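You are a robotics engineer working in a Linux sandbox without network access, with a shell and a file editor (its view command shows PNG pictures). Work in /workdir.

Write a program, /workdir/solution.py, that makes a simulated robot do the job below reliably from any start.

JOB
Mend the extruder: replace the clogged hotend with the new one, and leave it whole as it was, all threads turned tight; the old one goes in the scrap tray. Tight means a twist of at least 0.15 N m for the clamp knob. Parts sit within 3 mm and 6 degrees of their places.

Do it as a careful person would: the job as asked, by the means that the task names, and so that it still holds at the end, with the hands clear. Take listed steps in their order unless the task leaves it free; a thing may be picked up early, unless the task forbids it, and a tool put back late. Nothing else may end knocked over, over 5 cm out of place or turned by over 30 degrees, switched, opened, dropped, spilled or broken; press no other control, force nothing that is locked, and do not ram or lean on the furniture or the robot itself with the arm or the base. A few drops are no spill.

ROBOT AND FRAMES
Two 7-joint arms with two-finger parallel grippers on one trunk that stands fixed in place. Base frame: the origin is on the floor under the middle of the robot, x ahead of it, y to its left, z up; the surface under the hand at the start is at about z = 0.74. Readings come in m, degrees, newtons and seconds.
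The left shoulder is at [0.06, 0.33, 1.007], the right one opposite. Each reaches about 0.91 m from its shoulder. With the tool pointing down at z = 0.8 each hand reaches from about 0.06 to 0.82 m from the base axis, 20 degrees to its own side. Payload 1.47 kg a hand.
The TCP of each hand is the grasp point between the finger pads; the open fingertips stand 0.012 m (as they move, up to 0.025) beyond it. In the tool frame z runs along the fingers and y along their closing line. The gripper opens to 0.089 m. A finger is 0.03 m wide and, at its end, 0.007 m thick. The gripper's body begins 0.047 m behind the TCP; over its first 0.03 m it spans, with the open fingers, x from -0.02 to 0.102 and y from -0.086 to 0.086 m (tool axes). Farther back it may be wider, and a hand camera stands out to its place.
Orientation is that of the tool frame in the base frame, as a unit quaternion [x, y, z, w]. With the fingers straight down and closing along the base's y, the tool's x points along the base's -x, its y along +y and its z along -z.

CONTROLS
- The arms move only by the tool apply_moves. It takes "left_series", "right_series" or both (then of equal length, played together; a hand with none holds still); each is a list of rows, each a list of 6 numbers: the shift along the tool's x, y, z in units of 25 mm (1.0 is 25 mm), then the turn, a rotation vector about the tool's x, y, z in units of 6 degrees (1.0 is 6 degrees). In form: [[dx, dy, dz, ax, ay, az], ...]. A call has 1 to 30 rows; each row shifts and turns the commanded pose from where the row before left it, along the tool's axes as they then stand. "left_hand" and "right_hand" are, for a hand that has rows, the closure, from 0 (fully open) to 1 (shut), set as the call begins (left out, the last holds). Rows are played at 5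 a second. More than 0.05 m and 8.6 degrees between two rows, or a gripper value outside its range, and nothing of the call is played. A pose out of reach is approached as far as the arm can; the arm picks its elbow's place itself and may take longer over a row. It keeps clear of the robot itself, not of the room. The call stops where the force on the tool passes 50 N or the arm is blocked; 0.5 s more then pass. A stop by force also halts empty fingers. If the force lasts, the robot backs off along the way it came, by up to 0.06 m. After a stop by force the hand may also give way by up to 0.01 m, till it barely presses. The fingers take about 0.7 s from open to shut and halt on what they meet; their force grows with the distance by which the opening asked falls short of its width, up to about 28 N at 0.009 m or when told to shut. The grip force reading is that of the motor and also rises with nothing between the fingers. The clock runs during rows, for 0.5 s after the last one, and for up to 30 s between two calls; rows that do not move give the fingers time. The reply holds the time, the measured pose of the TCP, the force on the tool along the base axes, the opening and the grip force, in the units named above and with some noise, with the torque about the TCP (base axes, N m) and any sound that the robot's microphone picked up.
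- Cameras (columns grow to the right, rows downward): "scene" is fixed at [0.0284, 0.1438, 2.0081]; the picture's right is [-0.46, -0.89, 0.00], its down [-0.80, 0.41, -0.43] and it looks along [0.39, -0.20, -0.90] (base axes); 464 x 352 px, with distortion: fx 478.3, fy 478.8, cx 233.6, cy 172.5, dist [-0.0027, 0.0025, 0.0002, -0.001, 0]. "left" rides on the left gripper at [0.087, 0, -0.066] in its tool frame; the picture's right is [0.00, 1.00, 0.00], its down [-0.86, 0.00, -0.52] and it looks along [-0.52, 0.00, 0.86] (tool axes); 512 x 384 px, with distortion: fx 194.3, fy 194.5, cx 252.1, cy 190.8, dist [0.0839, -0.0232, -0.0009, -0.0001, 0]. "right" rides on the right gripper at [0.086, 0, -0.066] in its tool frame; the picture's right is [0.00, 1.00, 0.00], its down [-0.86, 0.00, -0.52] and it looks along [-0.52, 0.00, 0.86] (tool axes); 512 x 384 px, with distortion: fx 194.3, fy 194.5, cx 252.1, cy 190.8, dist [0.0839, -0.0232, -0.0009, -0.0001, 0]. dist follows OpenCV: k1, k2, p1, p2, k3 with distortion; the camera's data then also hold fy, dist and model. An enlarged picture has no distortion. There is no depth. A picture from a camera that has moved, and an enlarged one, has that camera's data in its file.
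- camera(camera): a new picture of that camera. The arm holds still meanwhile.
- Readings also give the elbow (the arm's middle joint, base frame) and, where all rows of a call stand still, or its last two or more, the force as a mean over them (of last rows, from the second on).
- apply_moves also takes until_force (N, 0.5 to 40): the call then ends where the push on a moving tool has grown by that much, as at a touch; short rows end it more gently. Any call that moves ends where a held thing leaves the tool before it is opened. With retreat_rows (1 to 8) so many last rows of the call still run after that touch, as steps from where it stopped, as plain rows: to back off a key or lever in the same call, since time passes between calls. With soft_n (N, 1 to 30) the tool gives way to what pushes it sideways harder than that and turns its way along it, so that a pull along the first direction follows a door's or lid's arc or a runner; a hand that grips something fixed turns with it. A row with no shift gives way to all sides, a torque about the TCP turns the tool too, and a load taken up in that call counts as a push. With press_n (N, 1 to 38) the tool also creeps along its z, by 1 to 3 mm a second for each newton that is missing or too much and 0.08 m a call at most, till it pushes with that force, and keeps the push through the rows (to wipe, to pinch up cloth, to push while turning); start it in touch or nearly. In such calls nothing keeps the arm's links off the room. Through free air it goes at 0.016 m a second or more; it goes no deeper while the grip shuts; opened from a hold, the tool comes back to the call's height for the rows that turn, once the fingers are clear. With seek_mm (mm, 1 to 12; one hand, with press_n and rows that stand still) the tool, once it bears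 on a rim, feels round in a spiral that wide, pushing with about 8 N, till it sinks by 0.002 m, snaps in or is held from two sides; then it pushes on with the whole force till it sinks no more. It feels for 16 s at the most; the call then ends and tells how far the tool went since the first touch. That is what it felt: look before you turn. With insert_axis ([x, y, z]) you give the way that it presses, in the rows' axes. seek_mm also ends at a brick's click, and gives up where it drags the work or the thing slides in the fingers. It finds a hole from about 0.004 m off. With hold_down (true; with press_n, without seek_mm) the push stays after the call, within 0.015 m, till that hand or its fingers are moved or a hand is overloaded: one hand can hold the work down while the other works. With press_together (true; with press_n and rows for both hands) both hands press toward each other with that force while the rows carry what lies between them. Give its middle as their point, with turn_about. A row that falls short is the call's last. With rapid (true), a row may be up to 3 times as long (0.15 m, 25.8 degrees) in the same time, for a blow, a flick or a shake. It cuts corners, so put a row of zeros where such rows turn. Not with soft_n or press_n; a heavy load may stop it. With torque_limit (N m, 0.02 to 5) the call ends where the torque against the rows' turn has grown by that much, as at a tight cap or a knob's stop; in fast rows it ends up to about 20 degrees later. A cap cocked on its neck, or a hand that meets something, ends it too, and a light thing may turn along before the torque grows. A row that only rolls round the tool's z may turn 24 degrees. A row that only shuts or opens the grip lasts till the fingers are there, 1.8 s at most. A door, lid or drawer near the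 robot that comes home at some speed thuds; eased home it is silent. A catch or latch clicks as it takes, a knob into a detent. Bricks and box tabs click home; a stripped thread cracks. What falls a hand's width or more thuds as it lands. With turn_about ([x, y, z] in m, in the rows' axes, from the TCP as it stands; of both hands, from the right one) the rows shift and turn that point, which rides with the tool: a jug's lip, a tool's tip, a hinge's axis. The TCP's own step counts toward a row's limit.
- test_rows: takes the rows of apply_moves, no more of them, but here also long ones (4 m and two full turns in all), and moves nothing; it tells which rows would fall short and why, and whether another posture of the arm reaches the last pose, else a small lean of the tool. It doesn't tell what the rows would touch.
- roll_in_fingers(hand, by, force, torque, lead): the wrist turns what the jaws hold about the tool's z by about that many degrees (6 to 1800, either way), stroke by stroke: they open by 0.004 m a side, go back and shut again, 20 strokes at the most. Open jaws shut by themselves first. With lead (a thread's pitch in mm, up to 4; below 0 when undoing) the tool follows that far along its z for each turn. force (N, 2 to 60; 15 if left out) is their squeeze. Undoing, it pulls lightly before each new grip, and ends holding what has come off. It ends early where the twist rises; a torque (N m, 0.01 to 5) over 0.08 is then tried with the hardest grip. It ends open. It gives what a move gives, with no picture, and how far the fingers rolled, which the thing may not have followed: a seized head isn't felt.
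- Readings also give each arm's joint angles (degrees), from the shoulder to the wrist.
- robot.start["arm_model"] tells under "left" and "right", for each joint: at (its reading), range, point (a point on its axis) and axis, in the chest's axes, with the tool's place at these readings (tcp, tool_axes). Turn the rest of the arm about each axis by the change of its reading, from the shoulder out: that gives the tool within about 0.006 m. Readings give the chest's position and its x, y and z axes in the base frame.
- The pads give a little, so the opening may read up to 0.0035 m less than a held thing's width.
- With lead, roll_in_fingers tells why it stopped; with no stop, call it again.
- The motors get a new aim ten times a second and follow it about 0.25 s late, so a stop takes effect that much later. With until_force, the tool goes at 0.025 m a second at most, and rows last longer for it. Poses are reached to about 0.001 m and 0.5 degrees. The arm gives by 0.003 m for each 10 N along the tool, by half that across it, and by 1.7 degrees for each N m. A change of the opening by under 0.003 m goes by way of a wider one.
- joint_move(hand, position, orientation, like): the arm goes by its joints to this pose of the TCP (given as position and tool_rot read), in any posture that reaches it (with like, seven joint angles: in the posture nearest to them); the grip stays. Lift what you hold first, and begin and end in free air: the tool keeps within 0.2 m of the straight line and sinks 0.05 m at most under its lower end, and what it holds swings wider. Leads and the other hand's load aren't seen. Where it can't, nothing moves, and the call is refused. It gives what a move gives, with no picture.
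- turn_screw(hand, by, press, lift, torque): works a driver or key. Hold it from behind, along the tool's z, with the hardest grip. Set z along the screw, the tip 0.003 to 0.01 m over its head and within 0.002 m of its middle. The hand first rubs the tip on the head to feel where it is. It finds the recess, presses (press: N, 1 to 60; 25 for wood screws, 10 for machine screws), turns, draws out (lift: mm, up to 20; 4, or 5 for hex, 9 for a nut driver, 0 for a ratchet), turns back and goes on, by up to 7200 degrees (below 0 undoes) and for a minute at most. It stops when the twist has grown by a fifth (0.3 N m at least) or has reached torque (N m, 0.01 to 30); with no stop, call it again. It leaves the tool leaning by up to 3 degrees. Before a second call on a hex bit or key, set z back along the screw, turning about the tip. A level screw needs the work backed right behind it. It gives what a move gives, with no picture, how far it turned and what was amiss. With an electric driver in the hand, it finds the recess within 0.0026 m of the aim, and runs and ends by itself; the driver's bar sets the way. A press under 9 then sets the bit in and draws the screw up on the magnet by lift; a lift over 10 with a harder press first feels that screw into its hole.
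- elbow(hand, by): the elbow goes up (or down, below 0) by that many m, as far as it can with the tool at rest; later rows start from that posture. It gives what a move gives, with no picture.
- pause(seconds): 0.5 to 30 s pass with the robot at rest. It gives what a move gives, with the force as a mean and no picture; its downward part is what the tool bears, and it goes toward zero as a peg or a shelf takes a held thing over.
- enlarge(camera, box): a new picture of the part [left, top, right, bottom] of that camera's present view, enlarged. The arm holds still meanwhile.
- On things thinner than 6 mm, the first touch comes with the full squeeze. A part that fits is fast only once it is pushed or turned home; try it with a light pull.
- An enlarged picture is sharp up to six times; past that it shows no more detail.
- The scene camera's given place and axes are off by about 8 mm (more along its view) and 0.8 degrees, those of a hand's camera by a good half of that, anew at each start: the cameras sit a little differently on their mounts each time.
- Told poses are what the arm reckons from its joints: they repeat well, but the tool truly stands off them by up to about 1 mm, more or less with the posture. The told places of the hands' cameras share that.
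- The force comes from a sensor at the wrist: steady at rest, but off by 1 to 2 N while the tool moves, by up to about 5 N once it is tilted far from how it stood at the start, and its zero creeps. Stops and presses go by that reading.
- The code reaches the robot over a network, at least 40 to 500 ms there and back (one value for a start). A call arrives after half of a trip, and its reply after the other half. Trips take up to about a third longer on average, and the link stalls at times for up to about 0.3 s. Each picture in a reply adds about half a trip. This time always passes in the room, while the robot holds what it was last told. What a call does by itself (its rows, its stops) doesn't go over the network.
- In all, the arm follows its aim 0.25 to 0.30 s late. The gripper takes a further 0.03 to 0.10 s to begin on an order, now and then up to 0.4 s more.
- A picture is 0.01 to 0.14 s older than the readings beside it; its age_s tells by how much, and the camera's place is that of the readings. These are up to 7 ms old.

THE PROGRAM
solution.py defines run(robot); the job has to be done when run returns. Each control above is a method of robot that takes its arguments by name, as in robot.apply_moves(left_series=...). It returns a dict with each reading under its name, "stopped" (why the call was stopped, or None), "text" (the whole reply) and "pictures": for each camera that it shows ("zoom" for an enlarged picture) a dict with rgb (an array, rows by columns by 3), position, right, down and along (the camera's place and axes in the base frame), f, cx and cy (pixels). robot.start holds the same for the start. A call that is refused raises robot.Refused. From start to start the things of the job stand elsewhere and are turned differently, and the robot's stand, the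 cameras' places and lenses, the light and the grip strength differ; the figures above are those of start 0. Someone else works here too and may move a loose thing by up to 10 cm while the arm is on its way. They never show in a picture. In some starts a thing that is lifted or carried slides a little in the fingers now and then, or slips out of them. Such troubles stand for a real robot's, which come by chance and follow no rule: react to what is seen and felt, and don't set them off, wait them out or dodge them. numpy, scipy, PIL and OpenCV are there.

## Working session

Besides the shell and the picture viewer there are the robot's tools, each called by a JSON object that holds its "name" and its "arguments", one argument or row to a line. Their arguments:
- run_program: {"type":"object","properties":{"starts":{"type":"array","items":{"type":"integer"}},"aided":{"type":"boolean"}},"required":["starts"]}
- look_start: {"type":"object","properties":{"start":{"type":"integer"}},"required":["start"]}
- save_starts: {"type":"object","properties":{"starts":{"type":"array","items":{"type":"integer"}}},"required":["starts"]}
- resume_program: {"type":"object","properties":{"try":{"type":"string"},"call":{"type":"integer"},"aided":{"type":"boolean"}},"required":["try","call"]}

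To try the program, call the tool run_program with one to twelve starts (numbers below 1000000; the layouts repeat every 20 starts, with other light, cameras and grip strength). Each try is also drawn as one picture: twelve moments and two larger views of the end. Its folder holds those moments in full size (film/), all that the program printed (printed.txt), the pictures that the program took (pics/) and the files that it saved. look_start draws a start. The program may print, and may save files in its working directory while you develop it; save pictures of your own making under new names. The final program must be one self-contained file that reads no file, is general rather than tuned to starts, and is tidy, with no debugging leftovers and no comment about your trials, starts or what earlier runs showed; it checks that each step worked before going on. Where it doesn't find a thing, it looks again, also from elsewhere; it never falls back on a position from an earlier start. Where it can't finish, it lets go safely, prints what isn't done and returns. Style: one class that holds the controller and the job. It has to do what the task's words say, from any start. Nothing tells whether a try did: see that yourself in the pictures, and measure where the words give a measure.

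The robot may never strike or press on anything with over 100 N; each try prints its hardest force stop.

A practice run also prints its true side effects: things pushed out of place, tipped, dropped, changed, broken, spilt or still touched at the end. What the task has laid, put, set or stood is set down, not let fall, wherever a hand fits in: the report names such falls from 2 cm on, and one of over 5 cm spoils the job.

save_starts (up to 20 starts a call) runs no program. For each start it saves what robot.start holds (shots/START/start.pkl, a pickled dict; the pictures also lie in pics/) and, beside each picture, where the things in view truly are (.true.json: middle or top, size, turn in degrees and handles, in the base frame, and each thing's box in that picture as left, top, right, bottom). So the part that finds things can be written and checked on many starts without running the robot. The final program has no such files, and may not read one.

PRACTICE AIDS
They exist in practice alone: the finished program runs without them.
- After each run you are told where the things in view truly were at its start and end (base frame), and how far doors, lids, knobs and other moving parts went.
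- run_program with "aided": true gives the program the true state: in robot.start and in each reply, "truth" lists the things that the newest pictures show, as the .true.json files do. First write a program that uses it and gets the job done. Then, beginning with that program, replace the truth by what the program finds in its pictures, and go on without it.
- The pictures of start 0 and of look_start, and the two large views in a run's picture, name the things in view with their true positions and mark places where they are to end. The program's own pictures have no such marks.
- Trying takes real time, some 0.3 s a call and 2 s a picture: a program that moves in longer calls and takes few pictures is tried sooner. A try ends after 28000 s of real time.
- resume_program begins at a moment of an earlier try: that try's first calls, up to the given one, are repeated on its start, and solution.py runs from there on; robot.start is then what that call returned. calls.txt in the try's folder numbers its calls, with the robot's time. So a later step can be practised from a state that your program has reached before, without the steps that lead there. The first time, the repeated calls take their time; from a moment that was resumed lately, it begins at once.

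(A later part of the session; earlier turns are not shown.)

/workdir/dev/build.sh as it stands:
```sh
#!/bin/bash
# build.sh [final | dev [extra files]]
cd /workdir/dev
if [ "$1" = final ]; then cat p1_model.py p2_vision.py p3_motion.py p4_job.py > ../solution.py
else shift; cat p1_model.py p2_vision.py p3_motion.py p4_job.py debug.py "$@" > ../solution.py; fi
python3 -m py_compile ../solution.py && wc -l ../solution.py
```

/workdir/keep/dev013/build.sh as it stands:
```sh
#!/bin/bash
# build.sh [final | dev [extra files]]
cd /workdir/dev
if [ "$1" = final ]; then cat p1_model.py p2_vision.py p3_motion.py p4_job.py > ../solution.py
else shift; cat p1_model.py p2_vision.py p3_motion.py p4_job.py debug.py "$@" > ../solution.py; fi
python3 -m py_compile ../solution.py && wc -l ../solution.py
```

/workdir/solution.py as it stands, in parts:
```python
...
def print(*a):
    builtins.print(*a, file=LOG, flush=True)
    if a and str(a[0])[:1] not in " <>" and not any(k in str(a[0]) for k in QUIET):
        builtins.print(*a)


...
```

```bash
cd /workdir/dev && cat p4_job.py
```

```text
    # ---------------------------------------------------------------- finding things

    def spot(self, hand, name):
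        """Look for the thing from where the hand is now."""
        view = self.look_round(hand)
        for place in self.patches(name, view, self.evidence(name, view)):
            view = self.look(hand, place, 1.7 * PARTS[name].shape.radius + 0.015)
            if name in KNOBS and self.on_seat(name, view):
                self.astray.discard(name)
                return True
            fit = self.search(name, view)
            if fit:
                self.note(name, fit.place)
                return True
        return False

    def find(self, hand, name):
        """Look for the thing from here, from above where it was last, and then from all over the mat."""
        if self.spot(hand, name):
            return
        lookouts = [(self.middle(name), 0.16)] if name in self.places else []
        for point, height in lookouts + [(self.mat_centre() + (0, side), 0.22) for side in (0, 0.15, -0.15)]:
            for wrist in (40, 160, 280):
                T = self.over(hand, point, TABLE + height, wrist)
                if self.room(T, self.margin()) > 0.01:
                    self.travel(hand, T)
                    if self.spot(hand, name):
                        return
        raise RuntimeError(f"the {name} was not to be seen")

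    def refit(self, name, view):
        """Bring the place of a loose thing up to date. Gives the fit, or None if it isn't seen."""
        fit = self.fit_loose(name, view, self.where(name), name in self.astray)
        if fit.askew or fit.match < 0.7:
            fit = max(fit, self.search(name, view) or fit, key=lambda fit: (fit.match > 0.55, fit.merit))
        if fit.match < 0.55:
            return None
        self.note(name, fit.place)
        if not fit.askew:
            self.astray.discard(name)
        return fit

    def on_seat(self, name, view):
        """Bring up to date how the part sits in the extruder. False if the view doesn't show it there."""
        seat, spread = self.where("body") @ PARTS[name].seat, np.array([0.7, 0.7, 2, 1, 1, 1])
        fit = self.fit(name, view, seat, spread, reach=3 * MM)
        if fit.match < 0.7:
            fit = max(fit, self.fit(name, view, raised(seat, THREAD), spread, reach=3 * MM), key=lambda fit: fit.match)
        if fit.match > 0.5:
            self.note(name, fit.T, "body")
        return fit.match > 0.5

    def see(self, hand, name):
        """Check where the thing lies, from close by. False if it had to be searched for."""
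        base = self.places[name][0] or name
        view = self.look(hand, self.middle(base), PARTS[base].shape.radius + 0.012)
        if self.refit(base, view):
            if base == name or self.on_seat(name, view):
                return True
            self.note(name, self.resting(name, self.where(name)))
            base = name
        print(f"The {base} is not where it was expected.")
        self.astray |= {base} - {"body"}
        self.find(hand, base)
        return False

    def see_held(self, hand, name, view):
        """Bring up to date how the part sits in the fingers. False if the view doesn't tell."""
        guess, axes = self.where(name), self.tool(hand)[:3, :3]
        fit = self.fit(name, view, guess, np.array([0.7, 0.7, 0.5, 0.3, 0.4, 0.5]), axes, reach=2.5 * MM)
        if fit.edge < 0.8 or norm(fit.change[:3]) > 1.5 * MM:
            for angle in (0, -10, 10):
                spread = np.array([3, 0.7, 3, 0.3, 5 if angle else 0.7, 0.5])
                for down in (0, 4, 8, 12):
                    T = raised(turned(guess, self.middle(name), axes[:, 1] * angle * DEG), -down * MM)
                    slid = self.fit(name, view, T, spread, axes, reach=3 * MM)
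                    slid.edge -= 0.05 * bool(angle)
                    fit = max(fit, slid, key=lambda fit: fit.edge)
        if fit.edge > 0.55:
            self.note(name, fit.T, hand)
        return fit.edge > 0.55

    def survey(self):
        """Find the extruder, the tray and the new hotend, and choose the hand that does the work."""
        for hand in SHOULDER:
            self.chart(self.view_from(hand, self.robot.start["pictures"][hand]))
        for name in ("old hotend", "clamp", "shroud", *KNOBS):
            self.places[name] = "body", PARTS[name].seat
        for name, hands in (("body", "right left"), ("tray", "left right"), ("new hotend", "left right")):
            if not any(self.spot(hand, name) for hand in hands.split()):
                self.find("right", name)
        if norm(self.where("body")[:2, 3] - SHOULDER["right"]) > REACH and self.where("body")[1, 3] > 0:
            self.worker = "left"
        self.calibrate(self.worker)

    def calibrate(self, hand):
        """Work out how the hand's camera really sits, from views of one thing from four sides."""
        name = "body" if hand == self.worker else "tray"
        for attempt in range(3):
            self.error[hand], sightings = np.eye(4), []
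            for wrist, ahead, height in ((20, 0.01, 0.12), (110, -0.02, 0.1), (200, 0.02, 0.1), (290, -0.01, 0.12)):
                T = self.over(hand, self.middle(name), TABLE + height + 0.01 * attempt, wrist)
                self.travel(hand, T @ pose((ahead * (-1) ** attempt, 0, 0)), WIDEST)
                view = self.look(hand, self.middle(name), PARTS[name].shape.radius + 0.012)
                fit = self.refit(name, view)
                if fit:
                    sightings.append((view, self.fit(name, view, fit.T, self.on_table(hand))))
                    self.look_round(hand)
                else:
                    self.find(hand, name)
            if self.solve_camera(hand, name, sightings) < 5 * MM:
                for view, _ in sightings:
                    view.T = view.told @ self.error[hand]
                near = np.array([3, 3, 3, 0.5, 0.5, 1])
                sightings = [(view, self.fit(name, view, self.where(name), near)) for view, _ in sightings]
                if self.solve_camera(hand, name, sightings) < (1.5 + attempt / 2) * MM:
                    self.calibrated.add(hand)
                    return
        raise RuntimeError(f"the {hand} camera's views of the {name} did not agree")

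    # ---------------------------------------------------------------- picking up

    def takers(self, goal):
        """The hands that can take a part to this goal."""
        if goal != "tray":
            return [self.worker]
        away = {hand: norm(self.middle("tray")[:2] - SHOULDER[hand]) for hand in SHOULDER}
        return [hand for hand in SHOULDER if away[hand] < REACH + 0.01] or [min(away, key=away.get)]

    def loose_grip(self, hand, name, T):
        """The grip T on a loose part, with the hand kept near upright and the fingertips off the ground."""
        info = PARTS[name]
        length, angle = fingertip(info.width), -pitch(T[2, :3] * (-1, 1, 1))
        back = np.clip(angle, PITCH[0], -PITCH[0]) - angle
        T = T @ turned(np.eye(4), np.array([0, 0, length - 5 * MM]), (0, back * DEG, 0))
        T = self.leaning(hand, T, info.opening)
        corners = apply(T, [(x, y * (info.width / 2 + 5 * MM), length) for x in (-0.015, 0.015) for y in (-1, 1)])
        return raised(T, max(0, self.outline(name)[:, 2].min() + MM - corners[:, 2].min()))

    def choose_grip(self, name, goal):
        """The best hand for the part, and its pose when it grips."""
        info, margin, options = PARTS[name], self.margin(), []
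        seated = self.places[name][0] == "body"
        for hand in [self.worker] if seated else SHOULDER:
            for turn in range(0, 360, 15 if name in KNOBS else 180):
                T = self.where(name) @ info.hold @ spin(turn)
                T = downward(T[:3, 3], heading(T)) if seated else self.loose_grip(hand, name, T)
                if not self.reaches(hand, T):
                    continue
                cost = 3 * (hand not in self.takers(goal)) + (hand not in self.busy)
                cost += 2 * (turn and info.turns == 360 and (seated or goal == "seat") and name != "body")
                cost += 200 * max(0, -self.room(T, margin)) + 12 * norm(T[2, :2])
                if not seated:
                    cost += 3 * (pitch(self.where(name)[:3, 2] @ T[:3, :3]) < PITCH[0])
                    cost += 500 * max(0, 4 * MM - self.finger_room(name, T))
                    cost += 0.5 * (not above(self.aim[hand], T, 0.02, 12))
                wanted = ROLL[0] if seated and name in KNOBS and goal == "aside" else roll(hand, self.aim[hand])
                options.append((cost + abs(roll(hand, T) - wanted) / 600, hand, T))
        if not options:
            raise RuntimeError(f"the {name} lies out of reach")
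        return min(options, key=lambda option: option[0])[1:]

    def come_to(self, name, goal):
        """Hover over the part, having just seen it. Gives the hand and its pose for the grip."""
        hand, T = self.choose_grip(name, goal)
        hidden = False      # from above it, while a look from elsewhere has shown it still lying there
        for _ in range(8):
            if hand not in self.calibrated:
                self.calibrate(hand)
            self.travel(hand, T, PARTS[name].opening)
            before, last = hand, self.middle(name)
            seen = hidden or self.see(hand, name)
            hidden = not seen and self.places[name][0] is None and norm(self.middle(name) - last) < 3 * MM
            hand, T = self.choose_grip(name, goal)
            if seen and hand == before and above(self.aim[hand], T, 0.01, 20):
                return hand, T
        raise RuntimeError(f"the {name} did not stay where it was seen")

    def pick(self, hand, name, T):
        """Grip the part and lift it clear."""
        info, seated = PARTS[name], self.places[name][0] == "body"
        if not seated:
            self.astray.add(name)       # till it is held: a grip that fails may knock it over
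        if self.lower(hand, T, force=4) > 2 * MM:
            return
        part = self.where(name)
        if name in KNOBS and seated:
            if not self.unscrew(hand, name):
                return
            part = raised(self.where("body") @ info.seat, THREAD)
            part[:2, 3] = self.tool(hand)[:2, 3]
        else:
            self.grip(hand, info.width - FIRM)
        if abs(self.reply[hand + "_finger_gap"] - info.width) > 4 * MM:
            self.grip(hand, info.opening)
            return
        held = inv(self.tool(hand)) @ part
        if info.turns < 360:
            held = held @ spin(np.degrees(np.arctan2(held[1, 0], -held[1, 1])))
        middle = apply(held, info.shape.middle)
        squared = between(held[:3, 1], (0, np.sign(held[1, 1]), 0))
        self.places[name] = hand, pose((0, -middle[1], 0)) @ turned(held, middle, squared)
        self.astray.discard(name)
        self.misses, start = [], self.aim[hand]
        end = raised(start, 0.027) if seated else self.passing(hand, start)
        self.play(hand, self.straight(start, end, 5 * MM), until_force=12)
        self.holds(hand, name)

    # ---------------------------------------------------------------- putting down

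    def placing(self, hand, name, spot, taker):
        """The tool's pose that stands the held part on this spot, turned so that `taker` can pick it up.

        A part that was picked up toppled is turned as far upright as the hand can tip.
        """
        info, margin, options = PARTS[name], self.margin(), []
        up = self.places[name][1][:3, 2]
        angle = np.clip(pitch(up), *PITCH)
        level = self.level(name, self.where(name), (self.tool(hand) @ tip(pitch(up) - angle))[:3, :3] @ up)
        for turn in range(0, 360, 15):
            part = spin(turn) @ level
            part = self.resting(name, pose((*spot - apply(part, info.shape.middle)[:2], 0)) @ part)
            T = self.leaning(hand, part @ inv(self.places[name][1]), PARTS[name].opening)
            if self.reaches(hand, T):
                cost = abs(roll(hand, T) - roll(hand, self.aim[hand])) / 180 + 200 * max(0, 0.01 - self.room(T, margin))
                cost += max(angle - 15, 0) * abs(roll(hand, T) - 180) / 600
                if taker and name not in KNOBS:
                    cost += 5 * (not ROLL[0] + 20 < roll(taker, part @ info.hold) < ROLL[1] - 20)
                options.append((cost, T))
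        if not options:
            raise RuntimeError(f"there is no place in reach for the {name}")
        return min(options, key=lambda option: option[0])[1]

    def set_down(self, hand, name, spot, taker=None):
        """Lower the held part onto the spot below the hand and let go of it."""
        seen = self.see_held(hand, name, self.look(hand, self.middle(name), PARTS[name].shape.radius + 0.02))
        short = self.lower(hand, self.placing(hand, name, spot, taker), beyond=6 * MM, force=2.5)
        if self.holds(hand, name) and short < 0.02:
            self.release(hand, name)
            if not seen or short > 4 * MM or self.where(name)[2, 2] < 0.99:
                self.astray.add(name)
            self.note(name, self.level(name, self.where(name)))

    def set_aside(self, hand, name, taker):
        spot = self.free_spot(name, {hand, taker})
        if self.travel(hand, self.placing(hand, name, spot, taker)):
            self.set_down(hand, name, spot, taker)

    def scrap(self, hand, name):
        spot = self.middle("tray")[:2]
        if self.travel(hand, self.placing(hand, name, spot, None)):
            if not self.refit("tray", self.look(hand, self.middle("tray"), TRAY.radius + 0.02)):
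                self.find(hand, "tray")
            elif norm(self.middle("tray")[:2] - spot) < 0.008:
                self.set_down(hand, name, spot)

    def seating(self, hand, name):
        """The tool's pose at which the held part sits in the extruder."""
        T = self.where("body") @ PARTS[name].seat @ inv(self.places[name][1])
        if name in KNOBS:
            stud = self.where("body") @ PARTS[name].seat
            T = stud @ spin(ROLL[1] - roll(hand, T)) @ inv(stud) @ T
        shift = SHIFTS[self.shifts[name] % len(SHIFTS)]
        if name == "new hotend":        # its groove catches most easily on the tabs' nozzle side
            shift -= 0.4
        return T @ pose((shift * MM, 0, 0))

    def well_held(self, name):
        """Whether the part sits in the fingers as it has to for fitting."""
        slid = offset(self.places[name][1] @ PARTS[name].hold)
        return norm(slid[3:]) < 5 * DEG and slid[2] < 3.5 * MM

    def line_up(self, hand, name):
        """See the extruder and the held part in one view. False if the hand is not over the seat."""
        view = self.look(hand, (self.middle("body") + self.middle(name)) / 2, BODY.radius)
        held = self.see_held(hand, name, view)
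        if not self.refit("body", view):
            self.find(hand, "body")
            return False
        if not held or not self.well_held(name):
            print(f"The {name} has slid in the fingers.")
            self.set_aside(hand, name, hand)
            return False
        return above(self.tool(hand), self.seating(hand, name), 6 * MM, 8)

    def seat(self, hand, name):
        """Lay the held part into the extruder; a knob is then screwed down."""
        knob = name in KNOBS
        approach = 0.012 if knob else 0.028
        if not self.travel(hand, raised(self.seating(hand, name), approach)):
            return
        if self.tool(hand)[2, 3] > self.seating(hand, name)[2, 3] + approach + 5 * MM:
            if not self.line_up(hand, name) or self.lower(hand, raised(self.seating(hand, name), approach)) > 2 * MM:
                return
        if not self.holds(hand, name) or not self.line_up(hand, name):
            return
        short = self.lower(hand, raised(self.seating(hand, name), THREAD * knob), beyond=2 * MM)
        self.shifts[name] += name != "clamp" or short > 4 * MM
        if not self.holds(hand, name) or short > 1.2 * MM:
            self.misses.append(short)
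            return
        if knob:
            self.screw_on(hand, name)
        else:
            self.release(hand, name)
            self.places[name] = "body", PARTS[name].seat

    # ---------------------------------------------------------------- the knobs

    def stroke(self, hand, axis, wrist, press, gap, **options):
        """Grip, bear down so that the extruder stays put, and turn about an upright axis. False if stopped."""
        start, about = self.aim[hand], pose((*axis[:2], 0))
        degrees = wrist - roll(hand, start)
        count = int(abs(degrees) / 24.01) + 1
        way = [about @ spin(degrees * i / count) @ inv(about) @ start for i in range(count + 1)]
        return self.play(hand, [start] * 3 + [raised(T, -press * GIVE) for T in way] + way[-1:], gap, **options)

    def wind(self, hand, name, wrist, place):
        """Let go of the knob, and roll the wrist to where the next stroke begins, with the TCP at this place."""
        start = self.aim[hand]
        centred, degrees = downward(place, heading(start)), wrist - roll(hand, start)
        count = int(abs(degrees) / 24.01) + 1
        way = [centred @ spin(-degrees * (i + 1) / count) for i in range(count)]
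        self.play(hand, [start, start, *self.straight(start, centred, 0.01), *way], PARTS[name].opening)
        self.check_aim(hand)

    def unscrew(self, hand, name):
        """Undo the knob between the open fingers. True once it is held and has come free."""
        width, place = PARTS[name].width, self.aim[hand][:3, 3]
        self.tight.discard(name)
        for count in range(13):
            self.wind(hand, name, ROLL[0], place)
            unloaded = self.feel(hand) if count >= 7 else None
            self.stroke(hand, place, ROLL[1], 2.5 if count else 11, width - FIRM)
            if abs(self.reply[hand + "_finger_gap"] - width) > 4 * MM:
                break
            if unloaded is not None:
                start = self.aim[hand]
                self.play(hand, [raised(start, 2.5 * MM)])
                free = unloaded - self.feel(hand) < 1.2
                self.play(hand, [start])
                if free:
                    return True
        self.grip(hand, PARTS[name].opening)
        return False

    def screw_on(self, hand, name):
        """Start the knob with a light grip, run it down its stud, and tighten it."""
        width = PARTS[name].width
        place = (self.where("body") @ PARTS[name].seat @ PARTS[name].hold)[:3, 3] + (0, 0, 2.5 * MM)
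        for _ in range(13):
            press, squeeze = (3, 4 * MM) if self.load(hand) else (7, FIRM)
            stopped = not self.stroke(hand, place, ROLL[0], press, width - squeeze, torque_limit=0.08)
            self.places[name] = "body", PARTS[name].seat
            if abs(self.reply[hand + "_finger_gap"] - width) > 4 * MM or stopped and self.tighten(hand, name, place):
                break
            self.wind(hand, name, ROLL[1], place)
        self.grip(hand, PARTS[name].opening)

    def tighten(self, hand, name, place):
        """Turn the knob on step by step, reading the twist that it bears at rest. False if it is still loose."""
        self.wind(hand, name, np.clip(roll(hand, self.aim[hand]), ROLL[0] + 110, ROLL[1]), place)
        zero, twists = self.reply[hand + "_wrist_torque"][2], []
        self.grip(hand, PARTS[name].width - FIRM)
        for count in range(32):
            lack = BEAR - self.reply[hand + "_wrist_force"][2]
            lack = lack if self.tool(hand)[2, 3] > place[2] - 4 * MM else min(lack, 0)
            self.play(hand, [raised(self.aim[hand], -0.8 * GIVE * lack) @ spin(3 * (count > 0))])
            twists.append(self.reply[hand + "_wrist_torque"][2] - zero)
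            if count >= 3 and np.mean(twists[-4:]) >= TIGHT + 0.05 or count == 8 and np.mean(twists[-6:]) < 0.04:
                break
        twist = np.convolve(twists, np.ones(4) / 4, "valid").max()
        self.play(hand, [raised(self.aim[hand], self.reply[hand + "_wrist_force"][2] * GIVE)])
        if twist > TIGHT + 0.02:
            self.tight.add(name)
            print(f"The {name} bears a twist of {twist:.2f} N m.")
        return twist > TIGHT / 2

    # ---------------------------------------------------------------- the job

    def is_at(self, name, goal):
        carrier, T = self.places[name]
        if goal == "aside":
            apart = norm((self.middle(name) - self.middle("body"))[:2]) - BODY.radius
            return carrier is None and name not in self.astray and apart > 0.6 * PARTS[name].shape.radius
        if goal == "tray":
            return carrier is None and self.in_tray(self.outline(name))
        points = PARTS[name].shape.points
        if carrier != "body" or name in KNOBS and name not in self.tight:
            return False
        if name == "new hotend" and abs(offset(T)[4]) > 1.15 * DEG:     # its groove is caught on the tabs
            return False
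        if name in KNOBS:
            points = points.mean(0)[None]
        return norm(apply(T, points) - apply(PARTS[name].seat, points), axis=1).max() < 2.5 * MM

    def put(self, hand, name, goal):
        """Take the held part to its goal, or to where it can be picked up in the way that the goal needs."""
        takers = self.takers(goal)
        if goal == "tray" and hand in takers:
            self.scrap(hand, name)
        elif goal == "seat" and hand in takers and len(self.misses) < 2 and self.well_held(name):
            self.seat(hand, name)
        else:
            self.set_aside(hand, name, takers[0])
            if name == "clamp" and not self.load(hand) and len(self.misses) == 2 and max(self.misses) < 4 * MM:
                print("The clamp stops just short of its seat, so the hotend is laid in again.")
                self.bring("new hotend", "aside")
                self.bring("new hotend", "seat")

    def bring(self, name, goal):
        """Move the part until a look shows it at its goal."""
        for _ in range(24):
            carrier = self.places[name][0]
            if carrier in SHOULDER:
                self.put(carrier, name, goal)
                continue
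            hand, T = self.come_to(name, goal)
            if self.is_at(name, goal):
                return
            loose = name in KNOBS and goal == "seat" and self.places[name][0] == "body" and name not in self.tight
            if not loose:
                self.pick(hand, name, T)
            elif self.lower(hand, T, force=4) < 2 * MM:
                self.screw_on(hand, name)
        raise RuntimeError(f"the {name} did not get there in many tries")

    def within_reach(self):
        """The extruder's pose, drawn toward the working arm if a part of it lies too far off."""
        body = self.where("body")
        ways = [(body @ PARTS[name].seat @ PARTS[name].hold)[:2, 3] - SHOULDER[self.worker] for name, _ in STEPS]
        way = max(ways, key=norm)
        excess = norm(way) - (REACH - 8 * MM)
        return pose((*-way / norm(way) * (excess + 5 * MM), 0)) @ body if excess > 0 else body

    def slide(self, target):
        """Slide the extruder over the mat to this pose."""
        for _ in range(4):
            hand, T = self.come_to("body", "seat")
            if above(self.where("body"), target, 3 * MM, 3):
                return
            if self.lower(hand, T, force=4) < 2 * MM:
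                self.grip(hand, PARTS["body"].width - FIRM)
                start = self.aim[hand]
                self.note("body", self.where("body"), hand)
                end = target @ inv(self.where("body")) @ start
                self.play(hand, self.straight(start, end, 4 * MM, 4), until_force=10)
                self.release(hand, "body")
                self.note("body", self.level("body", self.where("body")))

    def clear_hands(self):
        """Set down whatever is held, and lift the hands away from the work."""
        for hand in list(self.busy):
            name = self.load(hand)
            try:
                if name:
                    self.set_aside(hand, name, hand)
            except (RuntimeError, self.robot.Refused) as trouble:
                print(f"The {name} could not be set aside: {trouble}.")
            if self.load(hand):
                self.lower(hand, raised(self.aim[hand], TABLE - self.outline(name)[:, 2].min()))
                self.release(hand, name)
            start = self.aim[hand]
            self.play(hand, self.straight(start, raised(start, max(TABLE + 0.16 - start[2, 3], 0)), 0.02))

    def mend(self):
        steps = list(STEPS)
        try:
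            self.survey()
            stand, near = self.where("body"), self.within_reach()
            if not above(stand, near, MM, 1):
                self.slide(near)
            while steps:
                self.bring(*steps[0])
                del steps[0]
            # Turning the knobs drags the extruder round a little; if it is far off, someone else has moved it.
            if above(self.where("body"), near, 0.035, 180):
                self.slide(stand)
            print("The extruder is mended, and the old hotend lies in the scrap tray.")
        except (RuntimeError, self.robot.Refused) as trouble:
            print(f"Stopped: {trouble}.")
            for name, goal in steps:
                print(f"Not done: the {name} has not been {GOALS[goal]}.")
        finally:
            self.clear_hands()


def run(robot):
    Mender(robot).mend()
```

```bash
cd /workdir/dev && ./build.sh final && cd .. && awk 'length>120{print FILENAME": "FNR": "length}' solution.py; python3 - <<'E'
import ast,re,collections
s=open('/workdir/solution.py').read()
t=ast.parse(s)
names=set()
for n in ast.walk(t):
    if isinstance(n,(ast.FunctionDef,ast.ClassDef)): names.add(n.name)
for n in t.body:
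    if isinstance(n,ast.Assign):
        for x in ast.walk(n.targets[0]):
            if isinstance(x,ast.Name): names.add(x.id)
for n in sorted(names):
    if len(re.findall(r'\b'+n+r'\b',s))<2: print('unused',n)
attrs=collections.Counter(re.findall(r'self\.(\w+)',s))
print([a for a,c in attrs.items() if c<2 and a not in names])
print([n.name for n in ast.walk(t) if isinstance(n,ast.ClassDef)])
print(re.findall(r'open\(|pickle|truth|imwrite|\.save',s))
E
python3 -m pyflakes solution.py 2>&1 | head; mkdir -p keep/dev029 && cp dev/p[1-4]_*.py keep/dev029/ && cp solution.py keep/v029final.py; ls keep
```

```text
1392 ../solution.py
unused __init__
[]
['Mender']
[]
python3.13: No module named pyflakes
dev013
dev017
dev029
v010.py
v015dev.py
v016final.py
v029final.py
```

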